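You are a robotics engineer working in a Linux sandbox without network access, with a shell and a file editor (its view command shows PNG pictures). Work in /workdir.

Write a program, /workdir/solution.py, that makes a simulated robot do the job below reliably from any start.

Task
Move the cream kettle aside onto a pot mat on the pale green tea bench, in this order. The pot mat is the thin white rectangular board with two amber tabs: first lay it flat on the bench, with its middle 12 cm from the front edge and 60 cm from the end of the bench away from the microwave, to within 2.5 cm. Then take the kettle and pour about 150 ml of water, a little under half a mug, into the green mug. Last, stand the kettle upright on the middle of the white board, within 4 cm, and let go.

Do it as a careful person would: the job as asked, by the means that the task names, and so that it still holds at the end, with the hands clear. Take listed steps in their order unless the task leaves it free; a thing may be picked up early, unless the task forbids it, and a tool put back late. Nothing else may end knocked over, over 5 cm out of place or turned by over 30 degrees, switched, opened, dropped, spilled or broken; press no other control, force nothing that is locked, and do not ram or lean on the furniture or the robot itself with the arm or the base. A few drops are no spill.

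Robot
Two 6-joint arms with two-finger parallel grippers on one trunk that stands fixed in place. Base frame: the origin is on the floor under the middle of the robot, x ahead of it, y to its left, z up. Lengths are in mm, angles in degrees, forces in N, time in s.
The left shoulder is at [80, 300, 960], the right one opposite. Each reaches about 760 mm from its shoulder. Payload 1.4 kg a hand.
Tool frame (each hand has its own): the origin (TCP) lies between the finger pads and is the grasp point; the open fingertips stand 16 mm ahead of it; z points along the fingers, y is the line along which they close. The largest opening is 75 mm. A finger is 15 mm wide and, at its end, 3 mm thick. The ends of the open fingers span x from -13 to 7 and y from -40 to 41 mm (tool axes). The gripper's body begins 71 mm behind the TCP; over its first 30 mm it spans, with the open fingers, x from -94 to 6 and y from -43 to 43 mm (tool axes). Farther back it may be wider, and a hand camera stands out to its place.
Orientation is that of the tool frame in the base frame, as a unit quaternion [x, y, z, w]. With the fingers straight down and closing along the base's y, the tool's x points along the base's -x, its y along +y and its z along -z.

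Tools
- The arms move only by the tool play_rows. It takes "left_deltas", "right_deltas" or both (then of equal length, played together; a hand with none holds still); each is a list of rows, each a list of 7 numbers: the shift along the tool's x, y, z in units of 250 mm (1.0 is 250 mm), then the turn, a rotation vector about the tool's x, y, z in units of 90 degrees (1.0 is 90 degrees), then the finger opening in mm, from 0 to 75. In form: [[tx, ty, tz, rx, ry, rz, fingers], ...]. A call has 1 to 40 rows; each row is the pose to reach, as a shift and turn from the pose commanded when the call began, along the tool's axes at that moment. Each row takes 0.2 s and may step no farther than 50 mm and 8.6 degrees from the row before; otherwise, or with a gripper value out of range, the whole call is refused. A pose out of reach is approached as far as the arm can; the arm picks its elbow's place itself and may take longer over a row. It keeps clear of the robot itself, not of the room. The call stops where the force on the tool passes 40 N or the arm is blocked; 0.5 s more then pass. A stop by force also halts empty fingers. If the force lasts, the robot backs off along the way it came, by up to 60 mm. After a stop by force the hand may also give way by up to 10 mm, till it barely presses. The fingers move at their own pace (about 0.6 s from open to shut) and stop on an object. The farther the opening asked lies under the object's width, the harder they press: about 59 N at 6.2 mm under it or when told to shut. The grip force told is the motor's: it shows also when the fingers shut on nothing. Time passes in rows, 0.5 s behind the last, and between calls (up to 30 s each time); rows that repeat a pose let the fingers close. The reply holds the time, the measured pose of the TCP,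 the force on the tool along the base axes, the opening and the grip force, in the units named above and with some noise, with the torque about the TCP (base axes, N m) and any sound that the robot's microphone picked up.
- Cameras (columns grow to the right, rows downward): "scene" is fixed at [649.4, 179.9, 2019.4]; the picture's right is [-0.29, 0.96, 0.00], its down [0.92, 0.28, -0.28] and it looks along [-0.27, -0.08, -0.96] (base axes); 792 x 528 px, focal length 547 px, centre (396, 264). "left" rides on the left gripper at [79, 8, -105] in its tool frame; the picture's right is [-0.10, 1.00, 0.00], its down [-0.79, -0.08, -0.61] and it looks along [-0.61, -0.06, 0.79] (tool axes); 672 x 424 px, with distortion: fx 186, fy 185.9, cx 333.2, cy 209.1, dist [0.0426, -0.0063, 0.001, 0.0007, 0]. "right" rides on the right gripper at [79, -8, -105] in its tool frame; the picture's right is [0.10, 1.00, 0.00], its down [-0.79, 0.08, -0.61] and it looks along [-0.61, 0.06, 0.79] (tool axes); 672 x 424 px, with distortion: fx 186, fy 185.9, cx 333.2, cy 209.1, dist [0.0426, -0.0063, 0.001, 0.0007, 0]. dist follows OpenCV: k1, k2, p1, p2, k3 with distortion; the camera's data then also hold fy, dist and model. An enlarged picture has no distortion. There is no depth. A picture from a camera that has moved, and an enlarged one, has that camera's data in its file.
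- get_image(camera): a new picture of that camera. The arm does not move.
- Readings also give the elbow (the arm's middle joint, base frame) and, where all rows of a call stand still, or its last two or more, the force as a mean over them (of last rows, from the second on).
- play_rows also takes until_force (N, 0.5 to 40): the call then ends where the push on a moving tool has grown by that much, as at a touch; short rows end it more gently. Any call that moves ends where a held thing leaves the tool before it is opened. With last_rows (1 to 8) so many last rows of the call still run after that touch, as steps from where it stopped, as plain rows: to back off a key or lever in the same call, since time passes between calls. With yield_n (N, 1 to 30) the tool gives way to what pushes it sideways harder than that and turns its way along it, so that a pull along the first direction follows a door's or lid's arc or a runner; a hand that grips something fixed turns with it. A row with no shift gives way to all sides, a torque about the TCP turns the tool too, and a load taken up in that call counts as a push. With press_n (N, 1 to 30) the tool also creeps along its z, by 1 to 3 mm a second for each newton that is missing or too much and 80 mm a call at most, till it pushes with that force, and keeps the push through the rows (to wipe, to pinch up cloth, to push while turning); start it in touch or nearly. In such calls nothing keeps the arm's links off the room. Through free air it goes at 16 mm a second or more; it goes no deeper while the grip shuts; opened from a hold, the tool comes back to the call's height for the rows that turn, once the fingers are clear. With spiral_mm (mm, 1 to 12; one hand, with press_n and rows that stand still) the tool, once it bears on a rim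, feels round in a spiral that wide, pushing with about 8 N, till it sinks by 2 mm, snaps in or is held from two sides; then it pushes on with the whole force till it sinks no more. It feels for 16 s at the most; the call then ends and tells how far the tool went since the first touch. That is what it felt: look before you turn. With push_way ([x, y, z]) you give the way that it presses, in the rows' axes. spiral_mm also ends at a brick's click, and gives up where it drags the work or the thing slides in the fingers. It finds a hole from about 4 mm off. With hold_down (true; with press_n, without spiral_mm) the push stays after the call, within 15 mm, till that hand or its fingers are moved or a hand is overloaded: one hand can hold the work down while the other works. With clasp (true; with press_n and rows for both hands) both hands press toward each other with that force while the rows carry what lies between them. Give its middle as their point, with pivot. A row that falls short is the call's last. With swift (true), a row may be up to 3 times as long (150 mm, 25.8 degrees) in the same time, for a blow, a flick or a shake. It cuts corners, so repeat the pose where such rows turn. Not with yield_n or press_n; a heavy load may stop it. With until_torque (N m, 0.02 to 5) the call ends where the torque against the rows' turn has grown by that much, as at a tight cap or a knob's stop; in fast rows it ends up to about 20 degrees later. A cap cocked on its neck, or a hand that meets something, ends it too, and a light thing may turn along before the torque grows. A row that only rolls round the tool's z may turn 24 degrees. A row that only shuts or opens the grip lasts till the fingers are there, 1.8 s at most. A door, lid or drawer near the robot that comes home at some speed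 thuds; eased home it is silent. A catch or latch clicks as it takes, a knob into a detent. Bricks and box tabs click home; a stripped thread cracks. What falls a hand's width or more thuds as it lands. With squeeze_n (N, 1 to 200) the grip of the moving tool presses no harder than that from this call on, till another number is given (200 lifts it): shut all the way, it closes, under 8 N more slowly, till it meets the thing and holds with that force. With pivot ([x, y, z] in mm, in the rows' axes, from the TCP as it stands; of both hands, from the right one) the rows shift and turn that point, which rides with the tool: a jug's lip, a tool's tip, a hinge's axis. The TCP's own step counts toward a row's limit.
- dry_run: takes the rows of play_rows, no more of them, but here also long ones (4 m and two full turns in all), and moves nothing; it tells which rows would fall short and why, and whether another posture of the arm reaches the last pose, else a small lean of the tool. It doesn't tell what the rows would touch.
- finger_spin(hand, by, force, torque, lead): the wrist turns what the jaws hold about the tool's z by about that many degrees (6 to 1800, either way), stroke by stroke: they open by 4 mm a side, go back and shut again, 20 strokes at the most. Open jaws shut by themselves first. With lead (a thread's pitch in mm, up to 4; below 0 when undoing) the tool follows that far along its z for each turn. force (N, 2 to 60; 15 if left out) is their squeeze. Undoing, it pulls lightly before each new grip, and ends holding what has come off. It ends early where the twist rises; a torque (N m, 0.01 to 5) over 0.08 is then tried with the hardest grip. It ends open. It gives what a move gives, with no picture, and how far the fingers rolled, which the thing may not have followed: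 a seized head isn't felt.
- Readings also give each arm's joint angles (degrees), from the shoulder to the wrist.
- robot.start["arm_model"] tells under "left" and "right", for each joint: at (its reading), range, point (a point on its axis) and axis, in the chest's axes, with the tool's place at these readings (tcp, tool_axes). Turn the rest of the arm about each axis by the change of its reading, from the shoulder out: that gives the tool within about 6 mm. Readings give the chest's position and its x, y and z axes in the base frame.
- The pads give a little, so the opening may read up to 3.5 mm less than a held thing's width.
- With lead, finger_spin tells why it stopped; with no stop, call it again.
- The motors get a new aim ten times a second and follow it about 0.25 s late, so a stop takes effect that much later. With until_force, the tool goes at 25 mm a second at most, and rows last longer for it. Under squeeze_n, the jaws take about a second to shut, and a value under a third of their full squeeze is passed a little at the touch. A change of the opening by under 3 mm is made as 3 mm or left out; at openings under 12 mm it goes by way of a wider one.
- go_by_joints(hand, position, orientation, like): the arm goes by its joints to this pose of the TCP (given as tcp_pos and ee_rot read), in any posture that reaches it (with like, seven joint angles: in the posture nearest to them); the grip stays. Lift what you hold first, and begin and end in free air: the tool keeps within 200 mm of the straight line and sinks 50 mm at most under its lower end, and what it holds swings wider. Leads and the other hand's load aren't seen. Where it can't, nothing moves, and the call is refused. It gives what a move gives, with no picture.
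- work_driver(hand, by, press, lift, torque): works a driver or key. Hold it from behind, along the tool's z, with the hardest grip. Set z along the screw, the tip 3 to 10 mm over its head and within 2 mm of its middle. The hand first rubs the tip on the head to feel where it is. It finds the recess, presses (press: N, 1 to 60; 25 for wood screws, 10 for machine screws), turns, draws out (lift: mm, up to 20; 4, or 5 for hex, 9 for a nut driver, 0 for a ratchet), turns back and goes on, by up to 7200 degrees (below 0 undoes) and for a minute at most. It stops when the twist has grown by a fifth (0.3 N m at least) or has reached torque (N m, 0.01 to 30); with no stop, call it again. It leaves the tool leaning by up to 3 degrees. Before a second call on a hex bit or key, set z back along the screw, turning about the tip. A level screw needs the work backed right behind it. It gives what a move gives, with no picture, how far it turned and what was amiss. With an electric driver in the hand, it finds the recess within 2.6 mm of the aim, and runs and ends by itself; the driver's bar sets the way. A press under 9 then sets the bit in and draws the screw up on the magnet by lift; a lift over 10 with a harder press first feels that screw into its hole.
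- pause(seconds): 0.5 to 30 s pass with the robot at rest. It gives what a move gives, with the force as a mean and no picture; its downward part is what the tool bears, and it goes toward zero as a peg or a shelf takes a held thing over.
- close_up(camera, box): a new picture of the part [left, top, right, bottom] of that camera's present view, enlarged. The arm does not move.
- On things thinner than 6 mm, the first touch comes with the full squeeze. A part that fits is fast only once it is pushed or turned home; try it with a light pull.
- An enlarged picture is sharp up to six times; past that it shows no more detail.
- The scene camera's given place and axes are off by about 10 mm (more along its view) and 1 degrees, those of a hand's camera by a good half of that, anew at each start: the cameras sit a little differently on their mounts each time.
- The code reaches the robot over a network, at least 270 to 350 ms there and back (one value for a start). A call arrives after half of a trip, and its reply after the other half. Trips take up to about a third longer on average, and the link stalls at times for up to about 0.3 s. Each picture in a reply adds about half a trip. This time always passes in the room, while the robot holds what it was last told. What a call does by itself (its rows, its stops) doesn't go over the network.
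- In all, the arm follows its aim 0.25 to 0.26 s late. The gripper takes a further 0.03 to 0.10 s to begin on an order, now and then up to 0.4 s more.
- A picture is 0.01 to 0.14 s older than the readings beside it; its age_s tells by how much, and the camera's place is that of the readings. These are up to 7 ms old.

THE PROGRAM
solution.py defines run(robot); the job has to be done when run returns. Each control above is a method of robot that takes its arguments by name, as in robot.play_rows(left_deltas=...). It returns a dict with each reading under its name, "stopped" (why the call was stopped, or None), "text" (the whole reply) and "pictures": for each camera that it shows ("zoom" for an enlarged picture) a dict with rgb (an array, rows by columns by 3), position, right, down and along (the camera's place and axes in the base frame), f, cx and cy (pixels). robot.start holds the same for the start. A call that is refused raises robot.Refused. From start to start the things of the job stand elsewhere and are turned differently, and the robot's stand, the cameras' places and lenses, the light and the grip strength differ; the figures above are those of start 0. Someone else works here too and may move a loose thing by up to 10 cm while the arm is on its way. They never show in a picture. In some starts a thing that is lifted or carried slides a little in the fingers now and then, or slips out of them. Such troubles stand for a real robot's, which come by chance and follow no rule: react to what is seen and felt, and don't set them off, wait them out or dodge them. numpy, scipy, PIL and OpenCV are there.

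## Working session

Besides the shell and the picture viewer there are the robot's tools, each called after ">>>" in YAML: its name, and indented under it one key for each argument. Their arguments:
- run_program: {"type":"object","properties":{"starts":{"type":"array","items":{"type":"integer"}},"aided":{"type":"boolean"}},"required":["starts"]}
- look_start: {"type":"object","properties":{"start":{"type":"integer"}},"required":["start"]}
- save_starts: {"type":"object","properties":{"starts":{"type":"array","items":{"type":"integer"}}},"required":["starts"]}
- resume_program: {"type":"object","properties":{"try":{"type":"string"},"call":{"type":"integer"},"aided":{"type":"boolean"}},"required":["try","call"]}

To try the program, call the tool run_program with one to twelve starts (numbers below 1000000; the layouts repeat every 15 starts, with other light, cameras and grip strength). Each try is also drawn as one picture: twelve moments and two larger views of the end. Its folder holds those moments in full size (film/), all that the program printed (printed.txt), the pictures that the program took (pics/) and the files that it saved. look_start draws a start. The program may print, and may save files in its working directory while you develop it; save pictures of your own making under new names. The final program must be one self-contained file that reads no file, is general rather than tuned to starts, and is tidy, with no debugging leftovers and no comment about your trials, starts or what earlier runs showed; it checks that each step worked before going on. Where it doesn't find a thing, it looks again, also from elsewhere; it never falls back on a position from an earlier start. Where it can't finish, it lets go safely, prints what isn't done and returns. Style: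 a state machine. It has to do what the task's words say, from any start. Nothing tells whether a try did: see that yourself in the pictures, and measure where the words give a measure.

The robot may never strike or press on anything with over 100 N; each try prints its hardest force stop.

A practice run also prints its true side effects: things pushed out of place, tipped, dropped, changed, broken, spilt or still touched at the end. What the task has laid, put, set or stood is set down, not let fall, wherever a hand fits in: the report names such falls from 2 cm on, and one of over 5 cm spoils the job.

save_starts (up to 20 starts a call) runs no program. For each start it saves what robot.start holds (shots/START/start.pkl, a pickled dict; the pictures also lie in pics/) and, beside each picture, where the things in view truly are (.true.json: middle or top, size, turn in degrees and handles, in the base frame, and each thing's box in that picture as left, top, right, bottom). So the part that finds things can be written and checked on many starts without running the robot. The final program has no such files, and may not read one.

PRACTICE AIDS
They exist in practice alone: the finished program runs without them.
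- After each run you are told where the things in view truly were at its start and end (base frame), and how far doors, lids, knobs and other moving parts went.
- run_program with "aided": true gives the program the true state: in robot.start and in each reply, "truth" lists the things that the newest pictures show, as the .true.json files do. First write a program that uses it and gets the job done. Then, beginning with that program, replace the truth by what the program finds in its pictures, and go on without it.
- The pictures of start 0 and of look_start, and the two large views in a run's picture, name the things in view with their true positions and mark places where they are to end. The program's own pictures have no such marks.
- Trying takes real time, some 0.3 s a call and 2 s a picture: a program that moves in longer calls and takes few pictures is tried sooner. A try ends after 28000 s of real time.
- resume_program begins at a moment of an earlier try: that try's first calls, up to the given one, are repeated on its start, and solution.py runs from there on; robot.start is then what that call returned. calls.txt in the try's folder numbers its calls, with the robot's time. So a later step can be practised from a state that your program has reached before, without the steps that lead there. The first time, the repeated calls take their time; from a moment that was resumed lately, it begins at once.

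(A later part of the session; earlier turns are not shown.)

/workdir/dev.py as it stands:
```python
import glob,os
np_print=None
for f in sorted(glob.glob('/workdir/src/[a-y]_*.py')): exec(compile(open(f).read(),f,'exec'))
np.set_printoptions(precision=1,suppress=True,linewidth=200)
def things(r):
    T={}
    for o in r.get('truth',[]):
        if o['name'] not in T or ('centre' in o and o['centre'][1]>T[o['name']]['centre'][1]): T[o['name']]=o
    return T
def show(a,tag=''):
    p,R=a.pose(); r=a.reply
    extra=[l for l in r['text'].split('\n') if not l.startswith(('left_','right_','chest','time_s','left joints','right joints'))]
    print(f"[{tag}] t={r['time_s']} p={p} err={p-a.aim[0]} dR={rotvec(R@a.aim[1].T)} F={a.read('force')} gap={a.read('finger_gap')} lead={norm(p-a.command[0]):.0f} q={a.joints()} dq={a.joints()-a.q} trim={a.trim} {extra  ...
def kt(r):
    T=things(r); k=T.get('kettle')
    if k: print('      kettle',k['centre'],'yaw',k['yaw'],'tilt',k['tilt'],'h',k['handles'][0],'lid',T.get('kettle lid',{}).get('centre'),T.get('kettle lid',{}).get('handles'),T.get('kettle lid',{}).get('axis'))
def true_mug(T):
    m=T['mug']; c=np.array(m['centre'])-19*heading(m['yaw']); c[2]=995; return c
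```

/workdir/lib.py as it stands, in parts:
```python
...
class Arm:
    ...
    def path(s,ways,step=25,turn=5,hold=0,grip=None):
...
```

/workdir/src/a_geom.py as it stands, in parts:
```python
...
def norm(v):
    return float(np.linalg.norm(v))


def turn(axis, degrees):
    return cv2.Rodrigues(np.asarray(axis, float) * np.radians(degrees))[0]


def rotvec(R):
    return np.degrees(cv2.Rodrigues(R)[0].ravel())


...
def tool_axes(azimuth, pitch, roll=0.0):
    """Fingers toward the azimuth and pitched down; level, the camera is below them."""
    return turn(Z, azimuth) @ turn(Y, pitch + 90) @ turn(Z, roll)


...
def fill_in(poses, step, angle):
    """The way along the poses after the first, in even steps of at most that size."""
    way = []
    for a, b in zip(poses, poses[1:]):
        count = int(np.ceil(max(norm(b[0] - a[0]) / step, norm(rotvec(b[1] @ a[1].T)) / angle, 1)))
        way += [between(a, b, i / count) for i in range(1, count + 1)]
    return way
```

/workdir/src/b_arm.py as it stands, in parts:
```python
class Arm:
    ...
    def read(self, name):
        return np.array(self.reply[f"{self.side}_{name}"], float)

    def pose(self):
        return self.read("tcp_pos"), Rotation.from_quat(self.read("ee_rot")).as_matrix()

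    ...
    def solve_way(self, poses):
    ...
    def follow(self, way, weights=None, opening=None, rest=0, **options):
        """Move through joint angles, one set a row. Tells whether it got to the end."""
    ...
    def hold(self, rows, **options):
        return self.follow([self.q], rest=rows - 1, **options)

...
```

>>> run_program:
  starts: [13,28,0]
  aided: true

```text
start 13: the program crashed; ended at 22 s after 8 calls; force stops 0; side effects: kettle tipped; spilled 338 ml or g; kettle was dropped, not set down; kettle doesn't lie flat; something was spilt; picture: runs/012_start13/film.png
truly, at the start (base frame, mm): place mat blank middle [472.0, -237.0, 902.0], turned -90.0 degrees; tea bench top [608.0, 100.0, 900.0], turned -90.0 degrees; kettle middle [688.0, 87.0, 1014.0], turned -90.0 degrees; mug middle [447.0, 234.0, 947.0], turned 135.0 degrees; microwave power dial middle [438.0, 417.0, 1094.0], turned to 180.0 degrees (shut 0.0, open 180.0); teaspoon middle [417.0, -520.0, 907.0], turned -90.0 degrees; kitchen scale tare button middle [489.0, -555.0, 919.0], slid to -0.0 (shut 0.0, open 2.0); tea bench first drawer middle [511.0, 430.0, 797.0], slid to 0.0 (shut 0.0, open 320.0); kitchen scale middle [575.0, -500.0, 909.0], turned -90.0 degrees; microwave door middle [466.0, 646.0, 1041.0], turned to 0.0 degrees (shut 0.0, open 100.0); kettle switch middle [591.0, 63.0, 938.0], turned to 0.0 degrees (shut 0.0, open 14.0); tea bench second drawer middle [511.0, -230.0, 797.0], slid to 0.0 (shut 0.0, open 320.0); toaster browning dial middle [587.0, -230.0, 938.0], turned to 100.0 degrees (shut 0.0, open 250.0); kettle lid middle [689.0, 115.0, 1115.0], turned to -0.0 degrees (shut 0.0, open 82.0); kettle base middle [688.0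, 118.0, 911.0], turned -90.0 degrees
truly, at the end (base frame, mm): place mat blank middle [472.0, -237.0, 902.0], turned -90.0 degrees; tea bench top [608.0, 100.0, 900.0], turned -90.0 degrees; kettle middle [309.0, -357.0, 84.0], turned 10.0 degrees; mug middle [447.0, 234.0, 947.0], turned 135.0 degrees; teaspoon middle [417.0, -520.0, 907.0], turned -90.0 degrees; kitchen scale tare button middle [489.0, -555.0, 919.0], slid to -0.0 (shut 0.0, open 2.0); kitchen scale middle [575.0, -500.0, 909.0], turned -90.0 degrees; microwave power dial middle [438.0, 417.0, 1094.0], turned to 180.0 degrees (shut 0.0, open 180.0); tea bench second drawer middle [511.0, -230.0, 797.0], slid to -0.0 (shut 0.0, open 320.0); toaster browning dial middle [587.0, -230.0, 938.0], turned to 100.0 degrees (shut 0.0, open 250.0)
truly, parts that move: microwave power dial turns from 0 (shut) to 180 (open) degrees: 180 at the start, 180 to 180 on the way, 180 at the end; kitchen scale tare button slides from 0 (shut) to 2 (open) mm: -0 at the start, -0 to -0 on the way, -0 at the end; tea bench first drawer slides from 0 (shut) to 320 (open) mm: 0 at the start, 0 to 0 on the way, 0 at the end; microwave door turns from 0 (shut) to 100 (open) degrees: 0 at the start, 0 to 0 on the way, 0 at the end; kettle switch turns from 0 (shut) to 14 (open) degrees: 0 at the start, 0 to 0 on the way, -0 at the end; tea bench second drawer slides from 0 (shut) to 320 (open) mm: 0 at the start, 0 to 0 on the way, -0 at the end; toaster browning dial turns from 0 (shut) to 250 (open) degrees: 100 at the start, 100 to 100 on the way, 100 at the end; kettle lid turns from 0 (shut) to 82 (open) degrees: -0 at the start, -0 to -0 on the way, -0 at the end
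mug [460.4 220.6 995. ]
[in] t=8.5 p=[ 715.7   -1.2 1032.1] err=[-0.2 -1.2  1.5] dR=[ 0.3  0.4 -0. ] F=[-11.4   5.   -0.7] gap=62.0 lead=8 q=[ 31.1  61.3  39.7  -4.8 120.9   6.9] dq=[ 0.1  0.4 -1.4  1.3  0.  -0.1] trim=[0. 0. 0. 0. 0. 0.] 
[shut] t=10.8 p=[ 715.7   -2.3 1029.7] err=[-0.2 -2.3 -0.9] dR=[-0.4  0.5 -0.2] F=[-5.7  2.4  0.1] gap=21.1 lead=7 q=[ 31.1  61.4  39.8  -4.8 120.7   7.7] dq=[ 0.1  0.5 -1.3  1.3 -0.2  0.7] trim=[0. 0. 0. 0. 0. 0.] 
   SLIP shut grip in kettle [-3.  -0.2  0. ] rot (kettle axes) [-0.  -0.   0.6] spout [ 689.  196. 1110.] tilt 0.0 gf 58.3
psi -62
[preload] t=13.4 p=[ 716.3   -1.2 1032.3] err=[ 0.4 -1.2  1.7] dR=[-0.3  0.2 -0.1] F=[-9.3  5.  -7.9] gap=21.1 lead=65 q=[ 31.   61.4  39.5  -5.  120.8   7.3] dq=[-0.   0.5 -1.6  1.1 -0.1  0.3] trim=[0. 0. 0. 0. 0. 0.] 
37 [139, 139, 138, 138, 138, 137, 135, 133, 131, 128, 126, 124, 121, 123, 124, 126, 127, 129, 130, 131, 132, 132, 132, 132, 130, 129, 126, 123, 119, 114, 110, 104, 98, 92, 85, 78, 71]
[carried] t=20.8 p=[ 379.2   66.7 1301.5] err=[0. 0. 0.] dR=[0. 0. 0.] F=[-0.2 -1.   1.8] gap=0.0 lead=0 q=[ 23.  -20.6 106.   -9.3  65.1  29.7] dq=[0. 0. 0. 0. 0. 0.] trim=[0. 0. 0. 0. 0. 0.] ['heard: click, click', 'stopped in row 31 (left hand): the held thing left the tool; the commanded pose is now the measured one']
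Traceback (most recent call last):
  File "solution.py", line 40, in run
    slip(robot,L,g,Rg,'carried')
    ~~~~^^^^^^^^^^^^^^^^^^^^^^^^
  File "solution.py", line 11, in slip
    r=robot.get_image(camera='scene'); K,Rk=true_k(r); p,R=L.pose()
                                            ~~~~~~^^^
  File "solution.py", line 6, in true_k
    T=things(r); lid=T['kettle lid']; x=np.array(lid['axis']); x/=norm(x)
                     ~^^^^^^^^^^^^^^
KeyError: 'kettle lid'

start 28: the program ran to its end; ended at 29 s after 15 calls; force stops 0; side effects: kettle tipped; kettle is still touched; kettle doesn't lie flat; picture: runs/012_start28/film.png
truly, at the start (base frame, mm): place mat blank middle [472.0, -237.0, 902.0], turned -90.0 degrees; tea bench top [608.0, 100.0, 900.0], turned -90.0 degrees; kettle middle [688.0, 87.0, 1014.0], turned -90.0 degrees; mug middle [447.0, 234.0, 947.0], turned 135.0 degrees; microwave timer dial middle [438.0, 417.0, 997.0], turned to 0.0 degrees (shut 0.0, open 300.0); microwave power dial middle [438.0, 417.0, 1094.0], turned to 180.0 degrees (shut 0.0, open 180.0); teaspoon middle [417.0, -520.0, 907.0], turned -90.0 degrees; tea bench first drawer middle [511.0, 430.0, 797.0], slid to 0.0 (shut 0.0, open 320.0); kitchen scale middle [575.0, -500.0, 909.0], turned -90.0 degrees; microwave door middle [466.0, 646.0, 1041.0], turned to 0.0 degrees (shut 0.0, open 100.0); kettle switch middle [591.0, 63.0, 938.0], turned to 0.0 degrees (shut 0.0, open 14.0); kitchen door lever middle [-31.0, 563.0, 1021.0], turned to -0.0 degrees (shut 0.0, open 40.0); tea bench second drawer middle [511.0, -230.0, 797.0], slid to 0.0 (shut 0.0, open 320.0); kettle lid middle [689.0, 115.0, 1115.0], turned to -0.0 degrees (shut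 0.0, open 82.0); toaster browning dial middle [587.0, -230.0, 938.0], turned to 100.0 degrees (shut 0.0, open 250.0); kettle base middle [688.0, 118.0, 911.0], turned -90.0 degrees
truly, at the end (base frame, mm): place mat blank middle [472.0, -237.0, 902.0], turned -90.0 degrees; tea bench top [608.0, 100.0, 900.0], turned -90.0 degrees; kettle middle [311.0, 130.0, 1078.0], turned -159.0 degrees; mug middle [447.0, 234.0, 947.0], turned 135.0 degrees; kettle lid middle [395.0, 163.0, 1131.0], turned to -0.0 degrees (shut 0.0, open 82.0); teaspoon middle [417.0, -520.0, 907.0], turned -90.0 degrees; kitchen scale middle [575.0, -500.0, 909.0], turned -90.0 degrees; microwave power dial middle [438.0, 417.0, 1094.0], turned to 180.0 degrees (shut 0.0, open 180.0); microwave timer dial middle [438.0, 417.0, 997.0], turned to 0.0 degrees (shut 0.0, open 300.0); tea bench second drawer middle [511.0, -230.0, 797.0], slid to 0.0 (shut 0.0, open 320.0); toaster browning dial middle [587.0, -230.0, 938.0], turned to 100.0 degrees (shut 0.0, open 250.0)
truly, parts that move: microwave timer dial turns from 0 (shut) to 300 (open) degrees: 0 at the start, 0 to 0 on the way, 0 at the end; microwave power dial turns from 0 (shut) to 180 (open) degrees: 180 at the start, 180 to 180 on the way, 180 at the end; tea bench first drawer slides from 0 (shut) to 320 (open) mm: 0 at the start, 0 to 0 on the way, 0 at the end; microwave door turns from 0 (shut) to 100 (open) degrees: 0 at the start, 0 to 0 on the way, 0 at the end; kettle switch turns from 0 (shut) to 14 (open) degrees: 0 at the start, 0 to 0 on the way, -0 at the end; kitchen door lever turns from 0 (shut) to 40 (open) degrees: -0 at the start, -0 to -0 on the way, -0 at the end; tea bench second drawer slides from 0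 (shut) to 320 (open) mm: 0 at the start, 0 to 0 on the way, 0 at the end; kettle lid turns from 0 (shut) to 82 (open) degrees: -0 at the start, -0 to -0 on the way, -0 at the end
mug [460.4 220.6 995. ]
[in] t=8.6 p=[ 715.8    1.  1030.9] err=[-0.1  1.   0.3] dR=[ 0.1  0.2 -0.2] F=[-14.3   7.7  -1.5] gap=62.0 lead=6 q=[ 30.9  60.5  41.4  -5.9 120.5   7. ] dq=[-0.1 -0.4  0.3  0.3 -0.4  0. ] trim=[0. 0. 0. 0. 0. 0.] 
[shut] t=10.6 p=[ 715.4   -1.1 1030. ] err=[-0.5 -1.1 -0.6] dR=[-1.1  0.3 -0.2] F=[-3.   0.5 -0.2] gap=21.7 lead=6 q=[ 30.9  60.7  41.3  -5.8 120.4   8.3] dq=[-0.1 -0.2  0.2  0.4 -0.5  1.3] trim=[0. 0. 0. 0. 0. 0.] 
   SLIP shut grip in kettle [-1. -2.  0.] rot (kettle axes) [0. 0. 0.] spout [ 689.  198. 1110.] tilt 0.0 gf 57.8
psi -62
[preload] t=13.2 p=[ 715.9    0.4 1032.7] err=[0.  0.4 2.1] dR=[-0.1 -0.1 -0.2] F=[ 0.2  0.  -8.5] gap=21.7 lead=65 q=[ 30.9  60.5  41.4  -6.1 120.4   7. ] dq=[-0.1 -0.4  0.3  0.1 -0.5  0. ] trim=[0. 0. 0. 0. 0. 0.] 
37 [140, 140, 139, 139, 139, 138, 136, 134, 131, 129, 127, 125, 122, 124, 125, 127, 128, 129, 131, 132, 132, 133, 133, 132, 131, 129, 126, 123, 119, 114, 109, 104, 98, 91, 85, 78, 71]
[carried] t=21.5 p=[ 276.7   91.3 1151.7] err=[-4.2 -2.8  3.7] dR=[-0.1  0.1 -0.9] F=[ 3.9 -1.5 -7.6] gap=20.6 lead=67 q=[ 13.7 -36.3 134.5  -2.5  37.   45.7] dq=[ 0.9 -0.3 -0.6  0.7  0.1  0.2] trim=[0. 0. 0. 0. 0. 0.] 
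   SLIP carried grip in kettle [-7.9  5.5 10.1] rot (kettle axes) [-0.   4.8 -4.7] spout [ 443.   174.  1065.3] tilt 45.1 gf 57.7
[68] t=25.2 p=[ 328.5  120.2 1175.6] err=[-0.9  0.4  0.8] dR=[-0.2  0.7 -0.4] F=[ -6.5  -1.6 -16. ] gap=20.6 lead=49 q=[  2.5 -22.7 127.7 -11.   25.1  70.3] dq=[-0.1  0.1 -0.2  0.2 -0.4  0.7] trim=[0. 0. 0. 0. 0. 0.] 
   SLIP 68 grip in kettle [-6.7  2.6 11.6] rot (kettle axes) [ 0.5  4.6 -4.4] spout [ 449.5  183.9 1020. ] tilt 68.1 gf 58.1
[45] t=28.1 p=[ 278.8   95.5 1153.6] err=[-2.1  1.4  5.6] dR=[-0.2 -1.4 -0.3] F=[  3.1   1.1 -10.7] gap=20.6 lead=61 q=[ 12.5 -36.7 134.8  -3.3  36.5  45.2] dq=[-0.3 -0.7 -0.3 -0.1 -0.4 -0.3] trim=[0. 0. 0. 0. 0. 0.] 
   SLIP 45 grip in kettle [-7.2  4.2  9.2] rot (kettle axes) [ 0.3  4.3 -4.2] spout [ 446.9  183.3 1071.9] tilt 43.5 gf 57.9

start 0: the program ran to its end; ended at 29 s after 15 calls; force stops 0; side effects: kettle tipped; kettle is still touched; kettle doesn't lie flat; picture: runs/012_start0/film.png
truly, at the start (base frame, mm): place mat blank middle [381.0, -196.0, 902.0], turned -90.0 degrees; tea bench top [608.0, 200.0, 900.0], turned -90.0 degrees; kettle middle [688.0, 187.0, 1014.0], turned -90.0 degrees; mug middle [435.0, 381.0, 947.0], turned 84.0 degrees; teaspoon middle [343.0, -420.0, 907.0], turned -90.0 degrees; kitchen scale tare button middle [415.0, -455.0, 919.0], slid to -0.0 (shut 0.0, open 2.0); microwave timer dial middle [438.0, 517.0, 997.0], turned to 0.0 degrees (shut 0.0, open 300.0); microwave power dial middle [438.0, 517.0, 1094.0], turned to 180.0 degrees (shut 0.0, open 180.0); kitchen scale middle [501.0, -400.0, 909.0], turned -90.0 degrees; kettle switch middle [591.0, 163.0, 938.0], turned to 0.0 degrees (shut 0.0, open 14.0); tea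 bench first drawer middle [511.0, 530.0, 797.0], slid to 0.0 (shut 0.0, open 320.0); kettle lid middle [689.0, 215.0, 1115.0], turned to -0.0 degrees (shut 0.0, open 82.0); kettle base middle [688.0, 218.0, 911.0], turned -90.0 degrees; toaster browning dial middle [513.0, -130.0, 938.0], turned to 100.0 degrees (shut 0.0, open 250.0); toaster cancel button middle [516.0, -70.0, 938.0], slid to -0.0 (shut 0.0, open 2.0)
truly, at the end (base frame, mm): place mat blank middle [381.0, -196.0, 902.0], turned -90.0 degrees; tea bench top [608.0, 200.0, 900.0], turned -90.0 degrees; kettle middle [335.0, 238.0, 1072.0], turned -127.0 degrees; mug middle [435.0, 381.0, 947.0], turned 84.0 degrees; kettle lid middle [391.0, 310.0, 1123.0], turned to -0.0 degrees (shut 0.0, open 82.0); teaspoon middle [343.0, -420.0, 907.0], turned -90.0 degrees; kitchen scale tare button middle [415.0, -455.0, 919.0], slid to -0.0 (shut 0.0, open 2.0); kitchen scale middle [501.0, -400.0, 909.0], turned -90.0 degrees; microwave power dial middle [438.0, 517.0, 1094.0], turned to 180.0 degrees (shut 0.0, open 180.0); toaster cancel button middle [516.0, -70.0, 938.0], slid to -0.0 (shut 0.0, open 2.0); toaster lever middle [622.0, -100.0, 1026.0], slid to -0.0 (shut 0.0, open 76.0); kettle base middle [688.0, 218.0, 911.0], turned -90.0 degrees
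truly, parts that move: kitchen scale tare button slides from 0 (shut) to 2 (open) mm: -0 at the start, -0 to -0 on the way, -0 at the end; microwave timer dial turns from 0 (shut) to 300 (open) degrees: 0 at the start, 0 to 0 on the way, 0 at the end; microwave power dial turns from 0 (shut) to 180 (open) degrees: 180 at the start, 180 to 180 on the way, 180 at the end; kettle switch turns from 0 (shut) to 14 (open) degrees: 0 at the start, 0 to 0 on the way, -0 at the end; tea bench first drawer slides from 0 (shut) to 320 (open) mm: 0 at the start, 0 to 0 on the way, 0 at the end; kettle lid turns from 0 (shut) to 82 (open) degrees: -0 at the start, -0 to -0 on the way, -0 at the end; toaster browning dial turns from 0 (shut) to 250 (open) degrees: 100 at the start, 100 to 100 on the way, 100 at the end; toaster cancel button slides from 0 (shut) to 2 (open) mm: -0 at the start, -0 to -0 on the way, -0 at the end
mug [433.  362.1 995. ]
[in] t=8.4 p=[ 714.4   99.9 1031.7] err=[-1.5 -0.1  1.1] dR=[-0.1 -0.1 -0.3] F=[-12.2   3.7  -0.7] gap=62.0 lead=8 q=[ 21.7  45.6  69.2 -19.6 111.4   6. ] dq=[-0.  -0.6  0.8 -0.5 -0.2  0. ] trim=[0. 0. 0. 0. 0. 0.] 
[shut] t=10.6 p=[ 714.3   97.8 1031.2] err=[-1.6 -2.2  0.6] dR=[-1.7  0.1 -0.4] F=[-7.1  2.1 -1.1] gap=19.9 lead=8 q=[ 21.7  45.7  69.  -19.2 111.    7.8] dq=[-0.  -0.5  0.6 -0.1 -0.6  1.8] trim=[0. 0. 0. 0. 0. 0.] 
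   SLIP shut grip in kettle [-5.9 -0.4  1.1] rot (kettle axes) [0.7 0.6 1.1] spout [ 690.8  295.  1111.5] tilt 0.9 gf 58.7
psi -40
[preload] t=13.1 p=[ 714.6   97.6 1034.2] err=[-1.3 -2.4  3.6] dR=[-1.4 -0.2 -0.8] F=[-7.   2.1 -4.7] gap=19.9 lead=68 q=[ 21.7  45.5  68.9 -19.3 110.7   7.2] dq=[-0.  -0.7  0.5 -0.2 -0.9  1.2] trim=[0. 0. 0. 0. 0. 0.] 
35 [148, 148, 147, 147, 147, 146, 144, 142, 140, 138, 136, 134, 132, 133, 133, 134, 135, 135, 135, 135, 135, 134, 132, 130, 127, 124, 121, 117, 112, 107, 101, 95, 88, 80, 72]
[carried] t=21.0 p=[ 310.5  177.9 1153.7] err=[-2.6 -0.4  4.1] dR=[-0.4 -0.3 -0. ] F=[ 3.5 -0.5 -7.1] gap=19.9 lead=68 q=[ -6.3 -44.5 137.6   1.2  39.7  47.6] dq=[-0.1 -0.7 -0.3  0.3 -0.2  0.6] trim=[0. 0. 0. 0. 0. 0.] 
   SLIP carried grip in kettle [-10.2 -12.   -2.7] rot (kettle axes) [-1.  -0.9  2.5] spout [ 422.   350.1 1058.8] tilt 46.1 gf 59.1
[68] t=24.6 p=[ 349.7  222.1 1175.7] err=[ 0.9  1.2 -0.5] dR=[-1.1  1.3  0.1] F=[  1.4  -0.1 -10.9] gap=19.9 lead=50 q=[-18.9 -30.  132.1  -8.7  26.2  72.3] dq=[-0.2  0.4 -0.1  0.  -0.2  1.3] trim=[0. 0. 0. 0. 0. 0.] 
   SLIP 68 grip in kettle [-12.  -12.1  -7.8] rot (kettle axes) [-0.7 -1.8  1.5] spout [ 428.7  353.4 1007.1] tilt 70.4 gf 58.5
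[45] t=27.6 p=[ 311.4  178.3 1153.8] err=[-1.7 -0.   4.2] dR=[ 0.1 -1.1  0.2] F=[ 5.   2.6 -7.2] gap=19.9 lead=64 q=[ -6.2 -44.6 137.9   0.4  40.   47.2] dq=[ 0.  -0.8  0.  -0.5  0.1  0.2] trim=[0. 0. 0. 0. 0. 0.] 
   SLIP 45 grip in kettle [ -9.3 -12.9  -3.6] rot (kettle axes) [-0.9 -0.9  2.1] spout [ 424.6  352.7 1062.1] tilt 45.2 gf 59.0
```

```bash
cd /workdir/runs; for d in 012_*; do echo $d; grep -v "^3" $d/printed.txt | cut -c1-220; done
```

```text
012_start0
mug [433.  362.1 995. ]
[in] t=8.4 p=[ 714.4   99.9 1031.7] err=[-1.5 -0.1  1.1] dR=[-0.1 -0.1 -0.3] F=[-12.2   3.7  -0.7] gap=62.0 lead=8 q=[ 21.7  45.6  69.2 -19.6 111.4   6. ] dq=[-0.  -0.6  0.8 -0.5 -0.2  0. ] trim=[0. 0. 0. 0. 0. 0.] 
[shut] t=10.6 p=[ 714.3   97.8 1031.2] err=[-1.6 -2.2  0.6] dR=[-1.7  0.1 -0.4] F=[-7.1  2.1 -1.1] gap=19.9 lead=8 q=[ 21.7  45.7  69.  -19.2 111.    7.8] dq=[-0.  -0.5  0.6 -0.1 -0.6  1.8] trim=[0. 0. 0. 0. 0. 0.] 
   SLIP shut grip in kettle [-5.9 -0.4  1.1] rot (kettle axes) [0.7 0.6 1.1] spout [ 690.8  295.  1111.5] tilt 0.9 gf 58.7
psi -40
[preload] t=13.1 p=[ 714.6   97.6 1034.2] err=[-1.3 -2.4  3.6] dR=[-1.4 -0.2 -0.8] F=[-7.   2.1 -4.7] gap=19.9 lead=68 q=[ 21.7  45.5  68.9 -19.3 110.7   7.2] dq=[-0.  -0.7  0.5 -0.2 -0.9  1.2] trim=[0. 0. 0. 0. 0. 0.] 
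[carried] t=21.0 p=[ 310.5  177.9 1153.7] err=[-2.6 -0.4  4.1] dR=[-0.4 -0.3 -0. ] F=[ 3.5 -0.5 -7.1] gap=19.9 lead=68 q=[ -6.3 -44.5 137.6   1.2  39.7  47.6] dq=[-0.1 -0.7 -0.3  0.3 -0.2  0.6] trim=[0. 0. 0. 0. 0. 0.] 
   SLIP carried grip in kettle [-10.2 -12.   -2.7] rot (kettle axes) [-1.  -0.9  2.5] spout [ 422.   350.1 1058.8] tilt 46.1 gf 59.1
[68] t=24.6 p=[ 349.7  222.1 1175.7] err=[ 0.9  1.2 -0.5] dR=[-1.1  1.3  0.1] F=[  1.4  -0.1 -10.9] gap=19.9 lead=50 q=[-18.9 -30.  132.1  -8.7  26.2  72.3] dq=[-0.2  0.4 -0.1  0.  -0.2  1.3] trim=[0. 0. 0. 0. 0. 0.] 
   SLIP 68 grip in kettle [-12.  -12.1  -7.8] rot (kettle axes) [-0.7 -1.8  1.5] spout [ 428.7  353.4 1007.1] tilt 70.4 gf 58.5
[45] t=27.6 p=[ 311.4  178.3 1153.8] err=[-1.7 -0.   4.2] dR=[ 0.1 -1.1  0.2] F=[ 5.   2.6 -7.2] gap=19.9 lead=64 q=[ -6.2 -44.6 137.9   0.4  40.   47.2] dq=[ 0.  -0.8  0.  -0.5  0.1  0.2] trim=[0. 0. 0. 0. 0. 0.] 
   SLIP 45 grip in kettle [ -9.3 -12.9  -3.6] rot (kettle axes) [-0.9 -0.9  2.1] spout [ 424.6  352.7 1062.1] tilt 45.2 gf 59.0
012_start13
mug [460.4 220.6 995. ]
[in] t=8.5 p=[ 715.7   -1.2 1032.1] err=[-0.2 -1.2  1.5] dR=[ 0.3  0.4 -0. ] F=[-11.4   5.   -0.7] gap=62.0 lead=8 q=[ 31.1  61.3  39.7  -4.8 120.9   6.9] dq=[ 0.1  0.4 -1.4  1.3  0.  -0.1] trim=[0. 0. 0. 0. 0. 0.] 
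[shut] t=10.8 p=[ 715.7   -2.3 1029.7] err=[-0.2 -2.3 -0.9] dR=[-0.4  0.5 -0.2] F=[-5.7  2.4  0.1] gap=21.1 lead=7 q=[ 31.1  61.4  39.8  -4.8 120.7   7.7] dq=[ 0.1  0.5 -1.3  1.3 -0.2  0.7] trim=[0. 0. 0. 0. 0. 0.] 
   SLIP shut grip in kettle [-3.  -0.2  0. ] rot (kettle axes) [-0.  -0.   0.6] spout [ 689.  196. 1110.] tilt 0.0 gf 58.3
psi -62
[preload] t=13.4 p=[ 716.3   -1.2 1032.3] err=[ 0.4 -1.2  1.7] dR=[-0.3  0.2 -0.1] F=[-9.3  5.  -7.9] gap=21.1 lead=65 q=[ 31.   61.4  39.5  -5.  120.8   7.3] dq=[-0.   0.5 -1.6  1.1 -0.1  0.3] trim=[0. 0. 0. 0. 0. 0.] 
[carried] t=20.8 p=[ 379.2   66.7 1301.5] err=[0. 0. 0.] dR=[0. 0. 0.] F=[-0.2 -1.   1.8] gap=0.0 lead=0 q=[ 23.  -20.6 106.   -9.3  65.1  29.7] dq=[0. 0. 0. 0. 0. 0.] trim=[0. 0. 0. 0. 0. 0.] ['heard: click, click', 'st
Traceback (most recent call last):
  File "solution.py", line 40, in run
    slip(robot,L,g,Rg,'carried')
    ~~~~^^^^^^^^^^^^^^^^^^^^^^^^
  File "solution.py", line 11, in slip
    r=robot.get_image(camera='scene'); K,Rk=true_k(r); p,R=L.pose()
                                            ~~~~~~^^^
  File "solution.py", line 6, in true_k
    T=things(r); lid=T['kettle lid']; x=np.array(lid['axis']); x/=norm(x)
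                     ~^^^^^^^^^^^^^^
KeyError: 'kettle lid'
012_start28
mug [460.4 220.6 995. ]
[in] t=8.6 p=[ 715.8    1.  1030.9] err=[-0.1  1.   0.3] dR=[ 0.1  0.2 -0.2] F=[-14.3   7.7  -1.5] gap=62.0 lead=6 q=[ 30.9  60.5  41.4  -5.9 120.5   7. ] dq=[-0.1 -0.4  0.3  0.3 -0.4  0. ] trim=[0. 0. 0. 0. 0. 0.] 
[shut] t=10.6 p=[ 715.4   -1.1 1030. ] err=[-0.5 -1.1 -0.6] dR=[-1.1  0.3 -0.2] F=[-3.   0.5 -0.2] gap=21.7 lead=6 q=[ 30.9  60.7  41.3  -5.8 120.4   8.3] dq=[-0.1 -0.2  0.2  0.4 -0.5  1.3] trim=[0. 0. 0. 0. 0. 0.] 
   SLIP shut grip in kettle [-1. -2.  0.] rot (kettle axes) [0. 0. 0.] spout [ 689.  198. 1110.] tilt 0.0 gf 57.8
psi -62
[preload] t=13.2 p=[ 715.9    0.4 1032.7] err=[0.  0.4 2.1] dR=[-0.1 -0.1 -0.2] F=[ 0.2  0.  -8.5] gap=21.7 lead=65 q=[ 30.9  60.5  41.4  -6.1 120.4   7. ] dq=[-0.1 -0.4  0.3  0.1 -0.5  0. ] trim=[0. 0. 0. 0. 0. 0.] 
[carried] t=21.5 p=[ 276.7   91.3 1151.7] err=[-4.2 -2.8  3.7] dR=[-0.1  0.1 -0.9] F=[ 3.9 -1.5 -7.6] gap=20.6 lead=67 q=[ 13.7 -36.3 134.5  -2.5  37.   45.7] dq=[ 0.9 -0.3 -0.6  0.7  0.1  0.2] trim=[0. 0. 0. 0. 0. 0.] 
   SLIP carried grip in kettle [-7.9  5.5 10.1] rot (kettle axes) [-0.   4.8 -4.7] spout [ 443.   174.  1065.3] tilt 45.1 gf 57.7
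[68] t=25.2 p=[ 328.5  120.2 1175.6] err=[-0.9  0.4  0.8] dR=[-0.2  0.7 -0.4] F=[ -6.5  -1.6 -16. ] gap=20.6 lead=49 q=[  2.5 -22.7 127.7 -11.   25.1  70.3] dq=[-0.1  0.1 -0.2  0.2 -0.4  0.7] trim=[0. 0. 0. 0. 0. 0.] 
   SLIP 68 grip in kettle [-6.7  2.6 11.6] rot (kettle axes) [ 0.5  4.6 -4.4] spout [ 449.5  183.9 1020. ] tilt 68.1 gf 58.1
[45] t=28.1 p=[ 278.8   95.5 1153.6] err=[-2.1  1.4  5.6] dR=[-0.2 -1.4 -0.3] F=[  3.1   1.1 -10.7] gap=20.6 lead=61 q=[ 12.5 -36.7 134.8  -3.3  36.5  45.2] dq=[-0.3 -0.7 -0.3 -0.1 -0.4 -0.3] trim=[0. 0. 0. 0. 0. 0.] 
   SLIP 45 grip in kettle [-7.2  4.2  9.2] rot (kettle axes) [ 0.3  4.3 -4.2] spout [ 446.9  183.3 1071.9] tilt 43.5 gf 57.9
```

```bash
cd /workdir; cat >> dev.py <<'E'
SP=vec(0,78,194)
def true_k(r):
    T=things(r); lid=T['kettle lid']; x=np.array(lid['axis']); x/=norm(x)
    h=np.array(T['kettle']['handles'][0]); d=np.array(lid['handles'][0])-h; d/=norm(d); x-=d*(d@x); x/=norm(x)
    a=np.arctan2(109,138); n=np.cross(x,d); y=d*np.cos(a)-n*np.sin(a); R=np.c_[x,y,np.cross(x,y)]
    return h-R@vec(0,-125,113),R
import sys
def quiet_end():
    print('\n'*3+' '*1500)
E
cat > exp3.py <<'E'
import sys; sys.path.insert(0,'/workdir')
from dev import *
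DEPTH=4; UP=10
def slip(r,L,g,Rg,tag):
    try: K,Rk=true_k(r)
    except KeyError: print(tag,'no truth',list(things(r))); return
    p,R=L.pose()
    print(r['time_s'],tag,'d',Rk.T@(p-K)-g,'rot',rotvec(Rg@(Rk.T@R).T),'z',K[2].round(),'gap',L.read('finger_gap'),L.read('grip_force'),L.reply['stopped'] or '')
def run(robot):
    s=robot.start; T=things(s)
    L=Arm(robot,'left')
    h0=np.array(T['kettle']['handles'][0]); K0=h0+[0,125,-113]
    mug=true_mug(T)
    R=tool_axes(0,5,-4)
    h=h0+[0,7,UP]+R[:,2]*DEPTH
    L.go((vec(330,260,1080),tool_axes(-10,65)),(vec(420,h[1]+110,1130),tool_axes(-20,30)),(h-110*R[:,2]+[0,0,10],R),opening=62)
    L.go((h,R),step=12)
    L.hold(5,opening=0)
    g,Rg=L.pose(); g=g-K0
    slip(robot.get_image(camera='scene'),L,g,Rg,'shut')
    def tool(k): return k[0]+k[1]@g,k[1]@Rg
    L.load_at=Rg.T@(vec(0,0,60)-g)
    I=np.eye(3); A=vec(440,K0[1]-80,1020)
    ks=fill_in([(K0,I),(K0,I),(K0,I),(K0,I),(K0+[-8,0,24],I)],5,5)+fill_in([(K0+[-8,0,24],I),(K0+[-65,0,95],I),(A,turn(Z,10))],16,5)
    way=L.solve_way([tool(k) for k in ks])
    W=np.minimum(13.5,3+2*np.arange(len(way)))
    ok=L.follow(way,weights=W); slip(L.reply,L,g,Rg,'carried')
    slip(robot.get_image(camera='scene'),L,g,Rg,'pic')
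    for i in range(5):
        for d in ([-40,-60,0],[-40,-60,60],[0,0,60],[0,0,0]):
            if not L.go(tool((A+d,turn(Z,10))),step=20): slip(L.reply,L,g,Rg,'stop'); return quiet_end()
            slip(L.reply,L,g,Rg,'mv')
    slip(robot.get_image(camera='scene'),L,g,Rg,'pic')
    robot.get_image(camera='left')
    quiet_end()
E
cp exp3.py solution.py
```

```text
(no output)
```

>>> run_program:
  starts: [13,28]
  aided: true

```text
start 13: the program crashed; ended at 11 s after 4 calls; force stops 0; side effects: kettle is still touched; picture: runs/013_start13/film.png
truly, at the start (base frame, mm): place mat blank middle [472.0, -237.0, 902.0], turned -90.0 degrees; tea bench top [608.0, 100.0, 900.0], turned -90.0 degrees; kettle middle [688.0, 87.0, 1014.0], turned -90.0 degrees; mug middle [447.0, 234.0, 947.0], turned 135.0 degrees; microwave power dial middle [438.0, 417.0, 1094.0], turned to 180.0 degrees (shut 0.0, open 180.0); teaspoon middle [417.0, -520.0, 907.0], turned -90.0 degrees; kitchen scale tare button middle [489.0, -555.0, 919.0], slid to -0.0 (shut 0.0, open 2.0); tea bench first drawer middle [511.0, 430.0, 797.0], slid to 0.0 (shut 0.0, open 320.0); kitchen scale middle [575.0, -500.0, 909.0], turned -90.0 degrees; microwave door middle [466.0, 646.0, 1041.0], turned to 0.0 degrees (shut 0.0, open 100.0); kettle switch middle [591.0, 63.0, 938.0], turned to 0.0 degrees (shut 0.0, open 14.0); tea bench second drawer middle [511.0, -230.0, 797.0], slid to 0.0 (shut 0.0, open 320.0); toaster browning dial middle [587.0, -230.0, 938.0], turned to 100.0 degrees (shut 0.0, open 250.0); kettle lid middle [689.0, 115.0, 1115.0], turned to -0.0 degrees (shut 0.0, open 82.0); kettle base middle [688.0, 118.0, 911.0], turned -90.0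 degrees
truly, at the end (base frame, mm): place mat blank middle [472.0, -237.0, 902.0], turned -90.0 degrees; tea bench top [608.0, 100.0, 900.0], turned -90.0 degrees; kettle middle [688.0, 87.0, 1014.0], turned -90.0 degrees; mug middle [447.0, 234.0, 947.0], turned 135.0 degrees; kettle lid middle [688.0, 115.0, 1115.0], turned to -0.0 degrees (shut 0.0, open 82.0); kettle switch middle [591.0, 63.0, 938.0], turned to 0.0 degrees (shut 0.0, open 14.0); kettle base middle [688.0, 118.0, 911.0], turned -90.0 degrees; toaster lever middle [696.0, -200.0, 1026.0], slid to -0.0 (shut 0.0, open 76.0); toaster middle [727.0, -200.0, 995.0], turned -90.0 degrees; toaster cancel button middle [590.0, -170.0, 938.0], slid to -0.0 (shut 0.0, open 2.0); teaspoon middle [417.0, -520.0, 907.0], turned -90.0 degrees; toaster browning dial middle [587.0, -230.0, 938.0], turned to 100.0 degrees (shut 0.0, open 250.0); kitchen scale tare button middle [489.0, -555.0, 919.0], slid to -0.0 (shut 0.0, open 2.0); kitchen scale middle [575.0, -500.0, 909.0], turned -90.0 degrees; tea bench second drawer middle [511.0, -230.0, 797.0], slid to 0.0 (shut 0.0, open 320.0); mug middle [816.0, -360.0, 947.0], turned 30.0 degrees
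truly, parts that move: microwave power dial turns from 0 (shut) to 180 (open) degrees: 180 at the start, 180 to 180 on the way, 180 at the end; kitchen scale tare button slides from 0 (shut) to 2 (open) mm: -0 at the start, -0 to -0 on the way, -0 at the end; tea bench first drawer slides from 0 (shut) to 320 (open) mm: 0 at the start, 0 to 0 on the way, 0 at the end; microwave door turns from 0 (shut) to 100 (open) degrees: 0 at the start, 0 to 0 on the way, 0 at the end; kettle switch turns from 0 (shut) to 14 (open) degrees: 0 at the start, 0 to 0 on the way, 0 at the end; tea bench second drawer slides from 0 (shut) to 320 (open) mm: 0 at the start, 0 to 0 on the way, 0 at the end; toaster browning dial turns from 0 (shut) to 250 (open) degrees: 100 at the start, 100 to 100 on the way, 100 at the end; kettle lid turns from 0 (shut) to 82 (open) degrees: -0 at the start, -0 to -0 on the way, -0 at the end
Traceback (most recent call last):
  File "solution.py", line 20, in run
    slip(robot.get_image(camera='scene'),L,g,Rg,'shut')
    ~~~~^^^^^^^^^^^^^^^^^^^^^^^^^^^^^^^^^^^^^^^^^^^^^^^
  File "solution.py", line 8, in slip
    print(r['time_s'],tag,'d',Rk.T@(p-K)-g,'rot',rotvec(Rg@(Rk.T@R).T),'z',K[2].round(),'gap',L.read('finger_gap'),L.read('grip_force'),L.reply['stopped'] or '')
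          ~^^^^^^^^^^
KeyError: 'time_s'

start 28: the program crashed; ended at 11 s after 4 calls; force stops 0; side effects: kettle is still touched; picture: runs/013_start28/film.png
truly, at the start (base frame, mm): place mat blank middle [472.0, -237.0, 902.0], turned -90.0 degrees; tea bench top [608.0, 100.0, 900.0], turned -90.0 degrees; kettle middle [688.0, 87.0, 1014.0], turned -90.0 degrees; mug middle [447.0, 234.0, 947.0], turned 135.0 degrees; microwave timer dial middle [438.0, 417.0, 997.0], turned to 0.0 degrees (shut 0.0, open 300.0); microwave power dial middle [438.0, 417.0, 1094.0], turned to 180.0 degrees (shut 0.0, open 180.0); teaspoon middle [417.0, -520.0, 907.0], turned -90.0 degrees; tea bench first drawer middle [511.0, 430.0, 797.0], slid to 0.0 (shut 0.0, open 320.0); kitchen scale middle [575.0, -500.0, 909.0], turned -90.0 degrees; microwave door middle [466.0, 646.0, 1041.0], turned to 0.0 degrees (shut 0.0, open 100.0); kettle switch middle [591.0, 63.0, 938.0], turned to 0.0 degrees (shut 0.0, open 14.0); kitchen door lever middle [-31.0, 563.0, 1021.0], turned to -0.0 degrees (shut 0.0, open 40.0); tea bench second drawer middle [511.0, -230.0, 797.0], slid to 0.0 (shut 0.0, open 320.0); kettle lid middle [689.0, 115.0, 1115.0], turned to -0.0 degrees (shut 0.0, open 82.0); toaster browning dial middle [587.0, -230.0, 938.0], turned to 100.0 degrees (shut 0.0, open 250.0); kettle base middle [688.0, 118.0, 911.0], turned -90.0 degrees
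truly, at the end (base frame, mm): place mat blank middle [472.0, -237.0, 902.0], turned -90.0 degrees; tea bench top [608.0, 100.0, 900.0], turned -90.0 degrees; kettle middle [688.0, 88.0, 1014.0], turned -90.0 degrees; mug middle [447.0, 234.0, 947.0], turned 135.0 degrees; kettle lid middle [689.0, 116.0, 1115.0], turned to -0.0 degrees (shut 0.0, open 82.0); kettle switch middle [591.0, 64.0, 938.0], turned to 0.0 degrees (shut 0.0, open 14.0); kettle base middle [688.0, 118.0, 911.0], turned -90.0 degrees; toaster lever middle [696.0, -200.0, 1026.0], slid to -0.0 (shut 0.0, open 76.0); toaster middle [727.0, -200.0, 995.0], turned -90.0 degrees; toaster cancel button middle [590.0, -170.0, 938.0], slid to -0.0 (shut 0.0, open 2.0); teaspoon middle [417.0, -520.0, 907.0], turned -90.0 degrees; toaster browning dial middle [587.0, -230.0, 938.0], turned to 100.0 degrees (shut 0.0, open 250.0); kitchen scale middle [575.0, -500.0, 909.0], turned -90.0 degrees; tea bench second drawer middle [511.0, -230.0, 797.0], slid to 0.0 (shut 0.0, open 320.0)
truly, parts that move: microwave timer dial turns from 0 (shut) to 300 (open) degrees: 0 at the start, 0 to 0 on the way, 0 at the end; microwave power dial turns from 0 (shut) to 180 (open) degrees: 180 at the start, 180 to 180 on the way, 180 at the end; tea bench first drawer slides from 0 (shut) to 320 (open) mm: 0 at the start, 0 to 0 on the way, 0 at the end; microwave door turns from 0 (shut) to 100 (open) degrees: 0 at the start, 0 to 0 on the way, 0 at the end; kettle switch turns from 0 (shut) to 14 (open) degrees: 0 at the start, 0 to 0 on the way, 0 at the end; kitchen door lever turns from 0 (shut) to 40 (open) degrees: -0 at the start, -0 to -0 on the way, -0 at the end; tea bench second drawer slides from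 0 (shut) to 320 (open) mm: 0 at the start, 0 to 0 on the way, 0 at the end; kettle lid turns from 0 (shut) to 82 (open) degrees: -0 at the start, -0 to -0 on the way, -0 at the end
Traceback (most recent call last):
  File "solution.py", line 20, in run
    slip(robot.get_image(camera='scene'),L,g,Rg,'shut')
    ~~~~^^^^^^^^^^^^^^^^^^^^^^^^^^^^^^^^^^^^^^^^^^^^^^^
  File "solution.py", line 8, in slip
    print(r['time_s'],tag,'d',Rk.T@(p-K)-g,'rot',rotvec(Rg@(Rk.T@R).T),'z',K[2].round(),'gap',L.read('finger_gap'),L.read('grip_force'),L.reply['stopped'] or '')
          ~^^^^^^^^^^
KeyError: 'time_s'
```

```bash
cd /workdir/runs; for d in 013_*; do echo $d; grep -v "^ *$" $d/printed.txt | cut -c1-220; done
```

```text
013_start13
Traceback (most recent call last):
  File "solution.py", line 20, in run
    slip(robot.get_image(camera='scene'),L,g,Rg,'shut')
    ~~~~^^^^^^^^^^^^^^^^^^^^^^^^^^^^^^^^^^^^^^^^^^^^^^^
  File "solution.py", line 8, in slip
    print(r['time_s'],tag,'d',Rk.T@(p-K)-g,'rot',rotvec(Rg@(Rk.T@R).T),'z',K[2].round(),'gap',L.read('finger_gap'),L.read('grip_force'),L.reply['stopped'] or '')
          ~^^^^^^^^^^
KeyError: 'time_s'
013_start28
Traceback (most recent call last):
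  File "solution.py", line 20, in run
    slip(robot.get_image(camera='scene'),L,g,Rg,'shut')
    ~~~~^^^^^^^^^^^^^^^^^^^^^^^^^^^^^^^^^^^^^^^^^^^^^^^
  File "solution.py", line 8, in slip
    print(r['time_s'],tag,'d',Rk.T@(p-K)-g,'rot',rotvec(Rg@(Rk.T@R).T),'z',K[2].round(),'gap',L.read('finger_gap'),L.read('grip_force'),L.reply['stopped'] or '')
          ~^^^^^^^^^^
KeyError: 'time_s'
```

```bash
cd /workdir; sed -i "s/print(r\['time_s'\],tag/print(L.reply['time_s'],tag/" exp3.py; cp exp3.py solution.py
```

```text
(no output)
```

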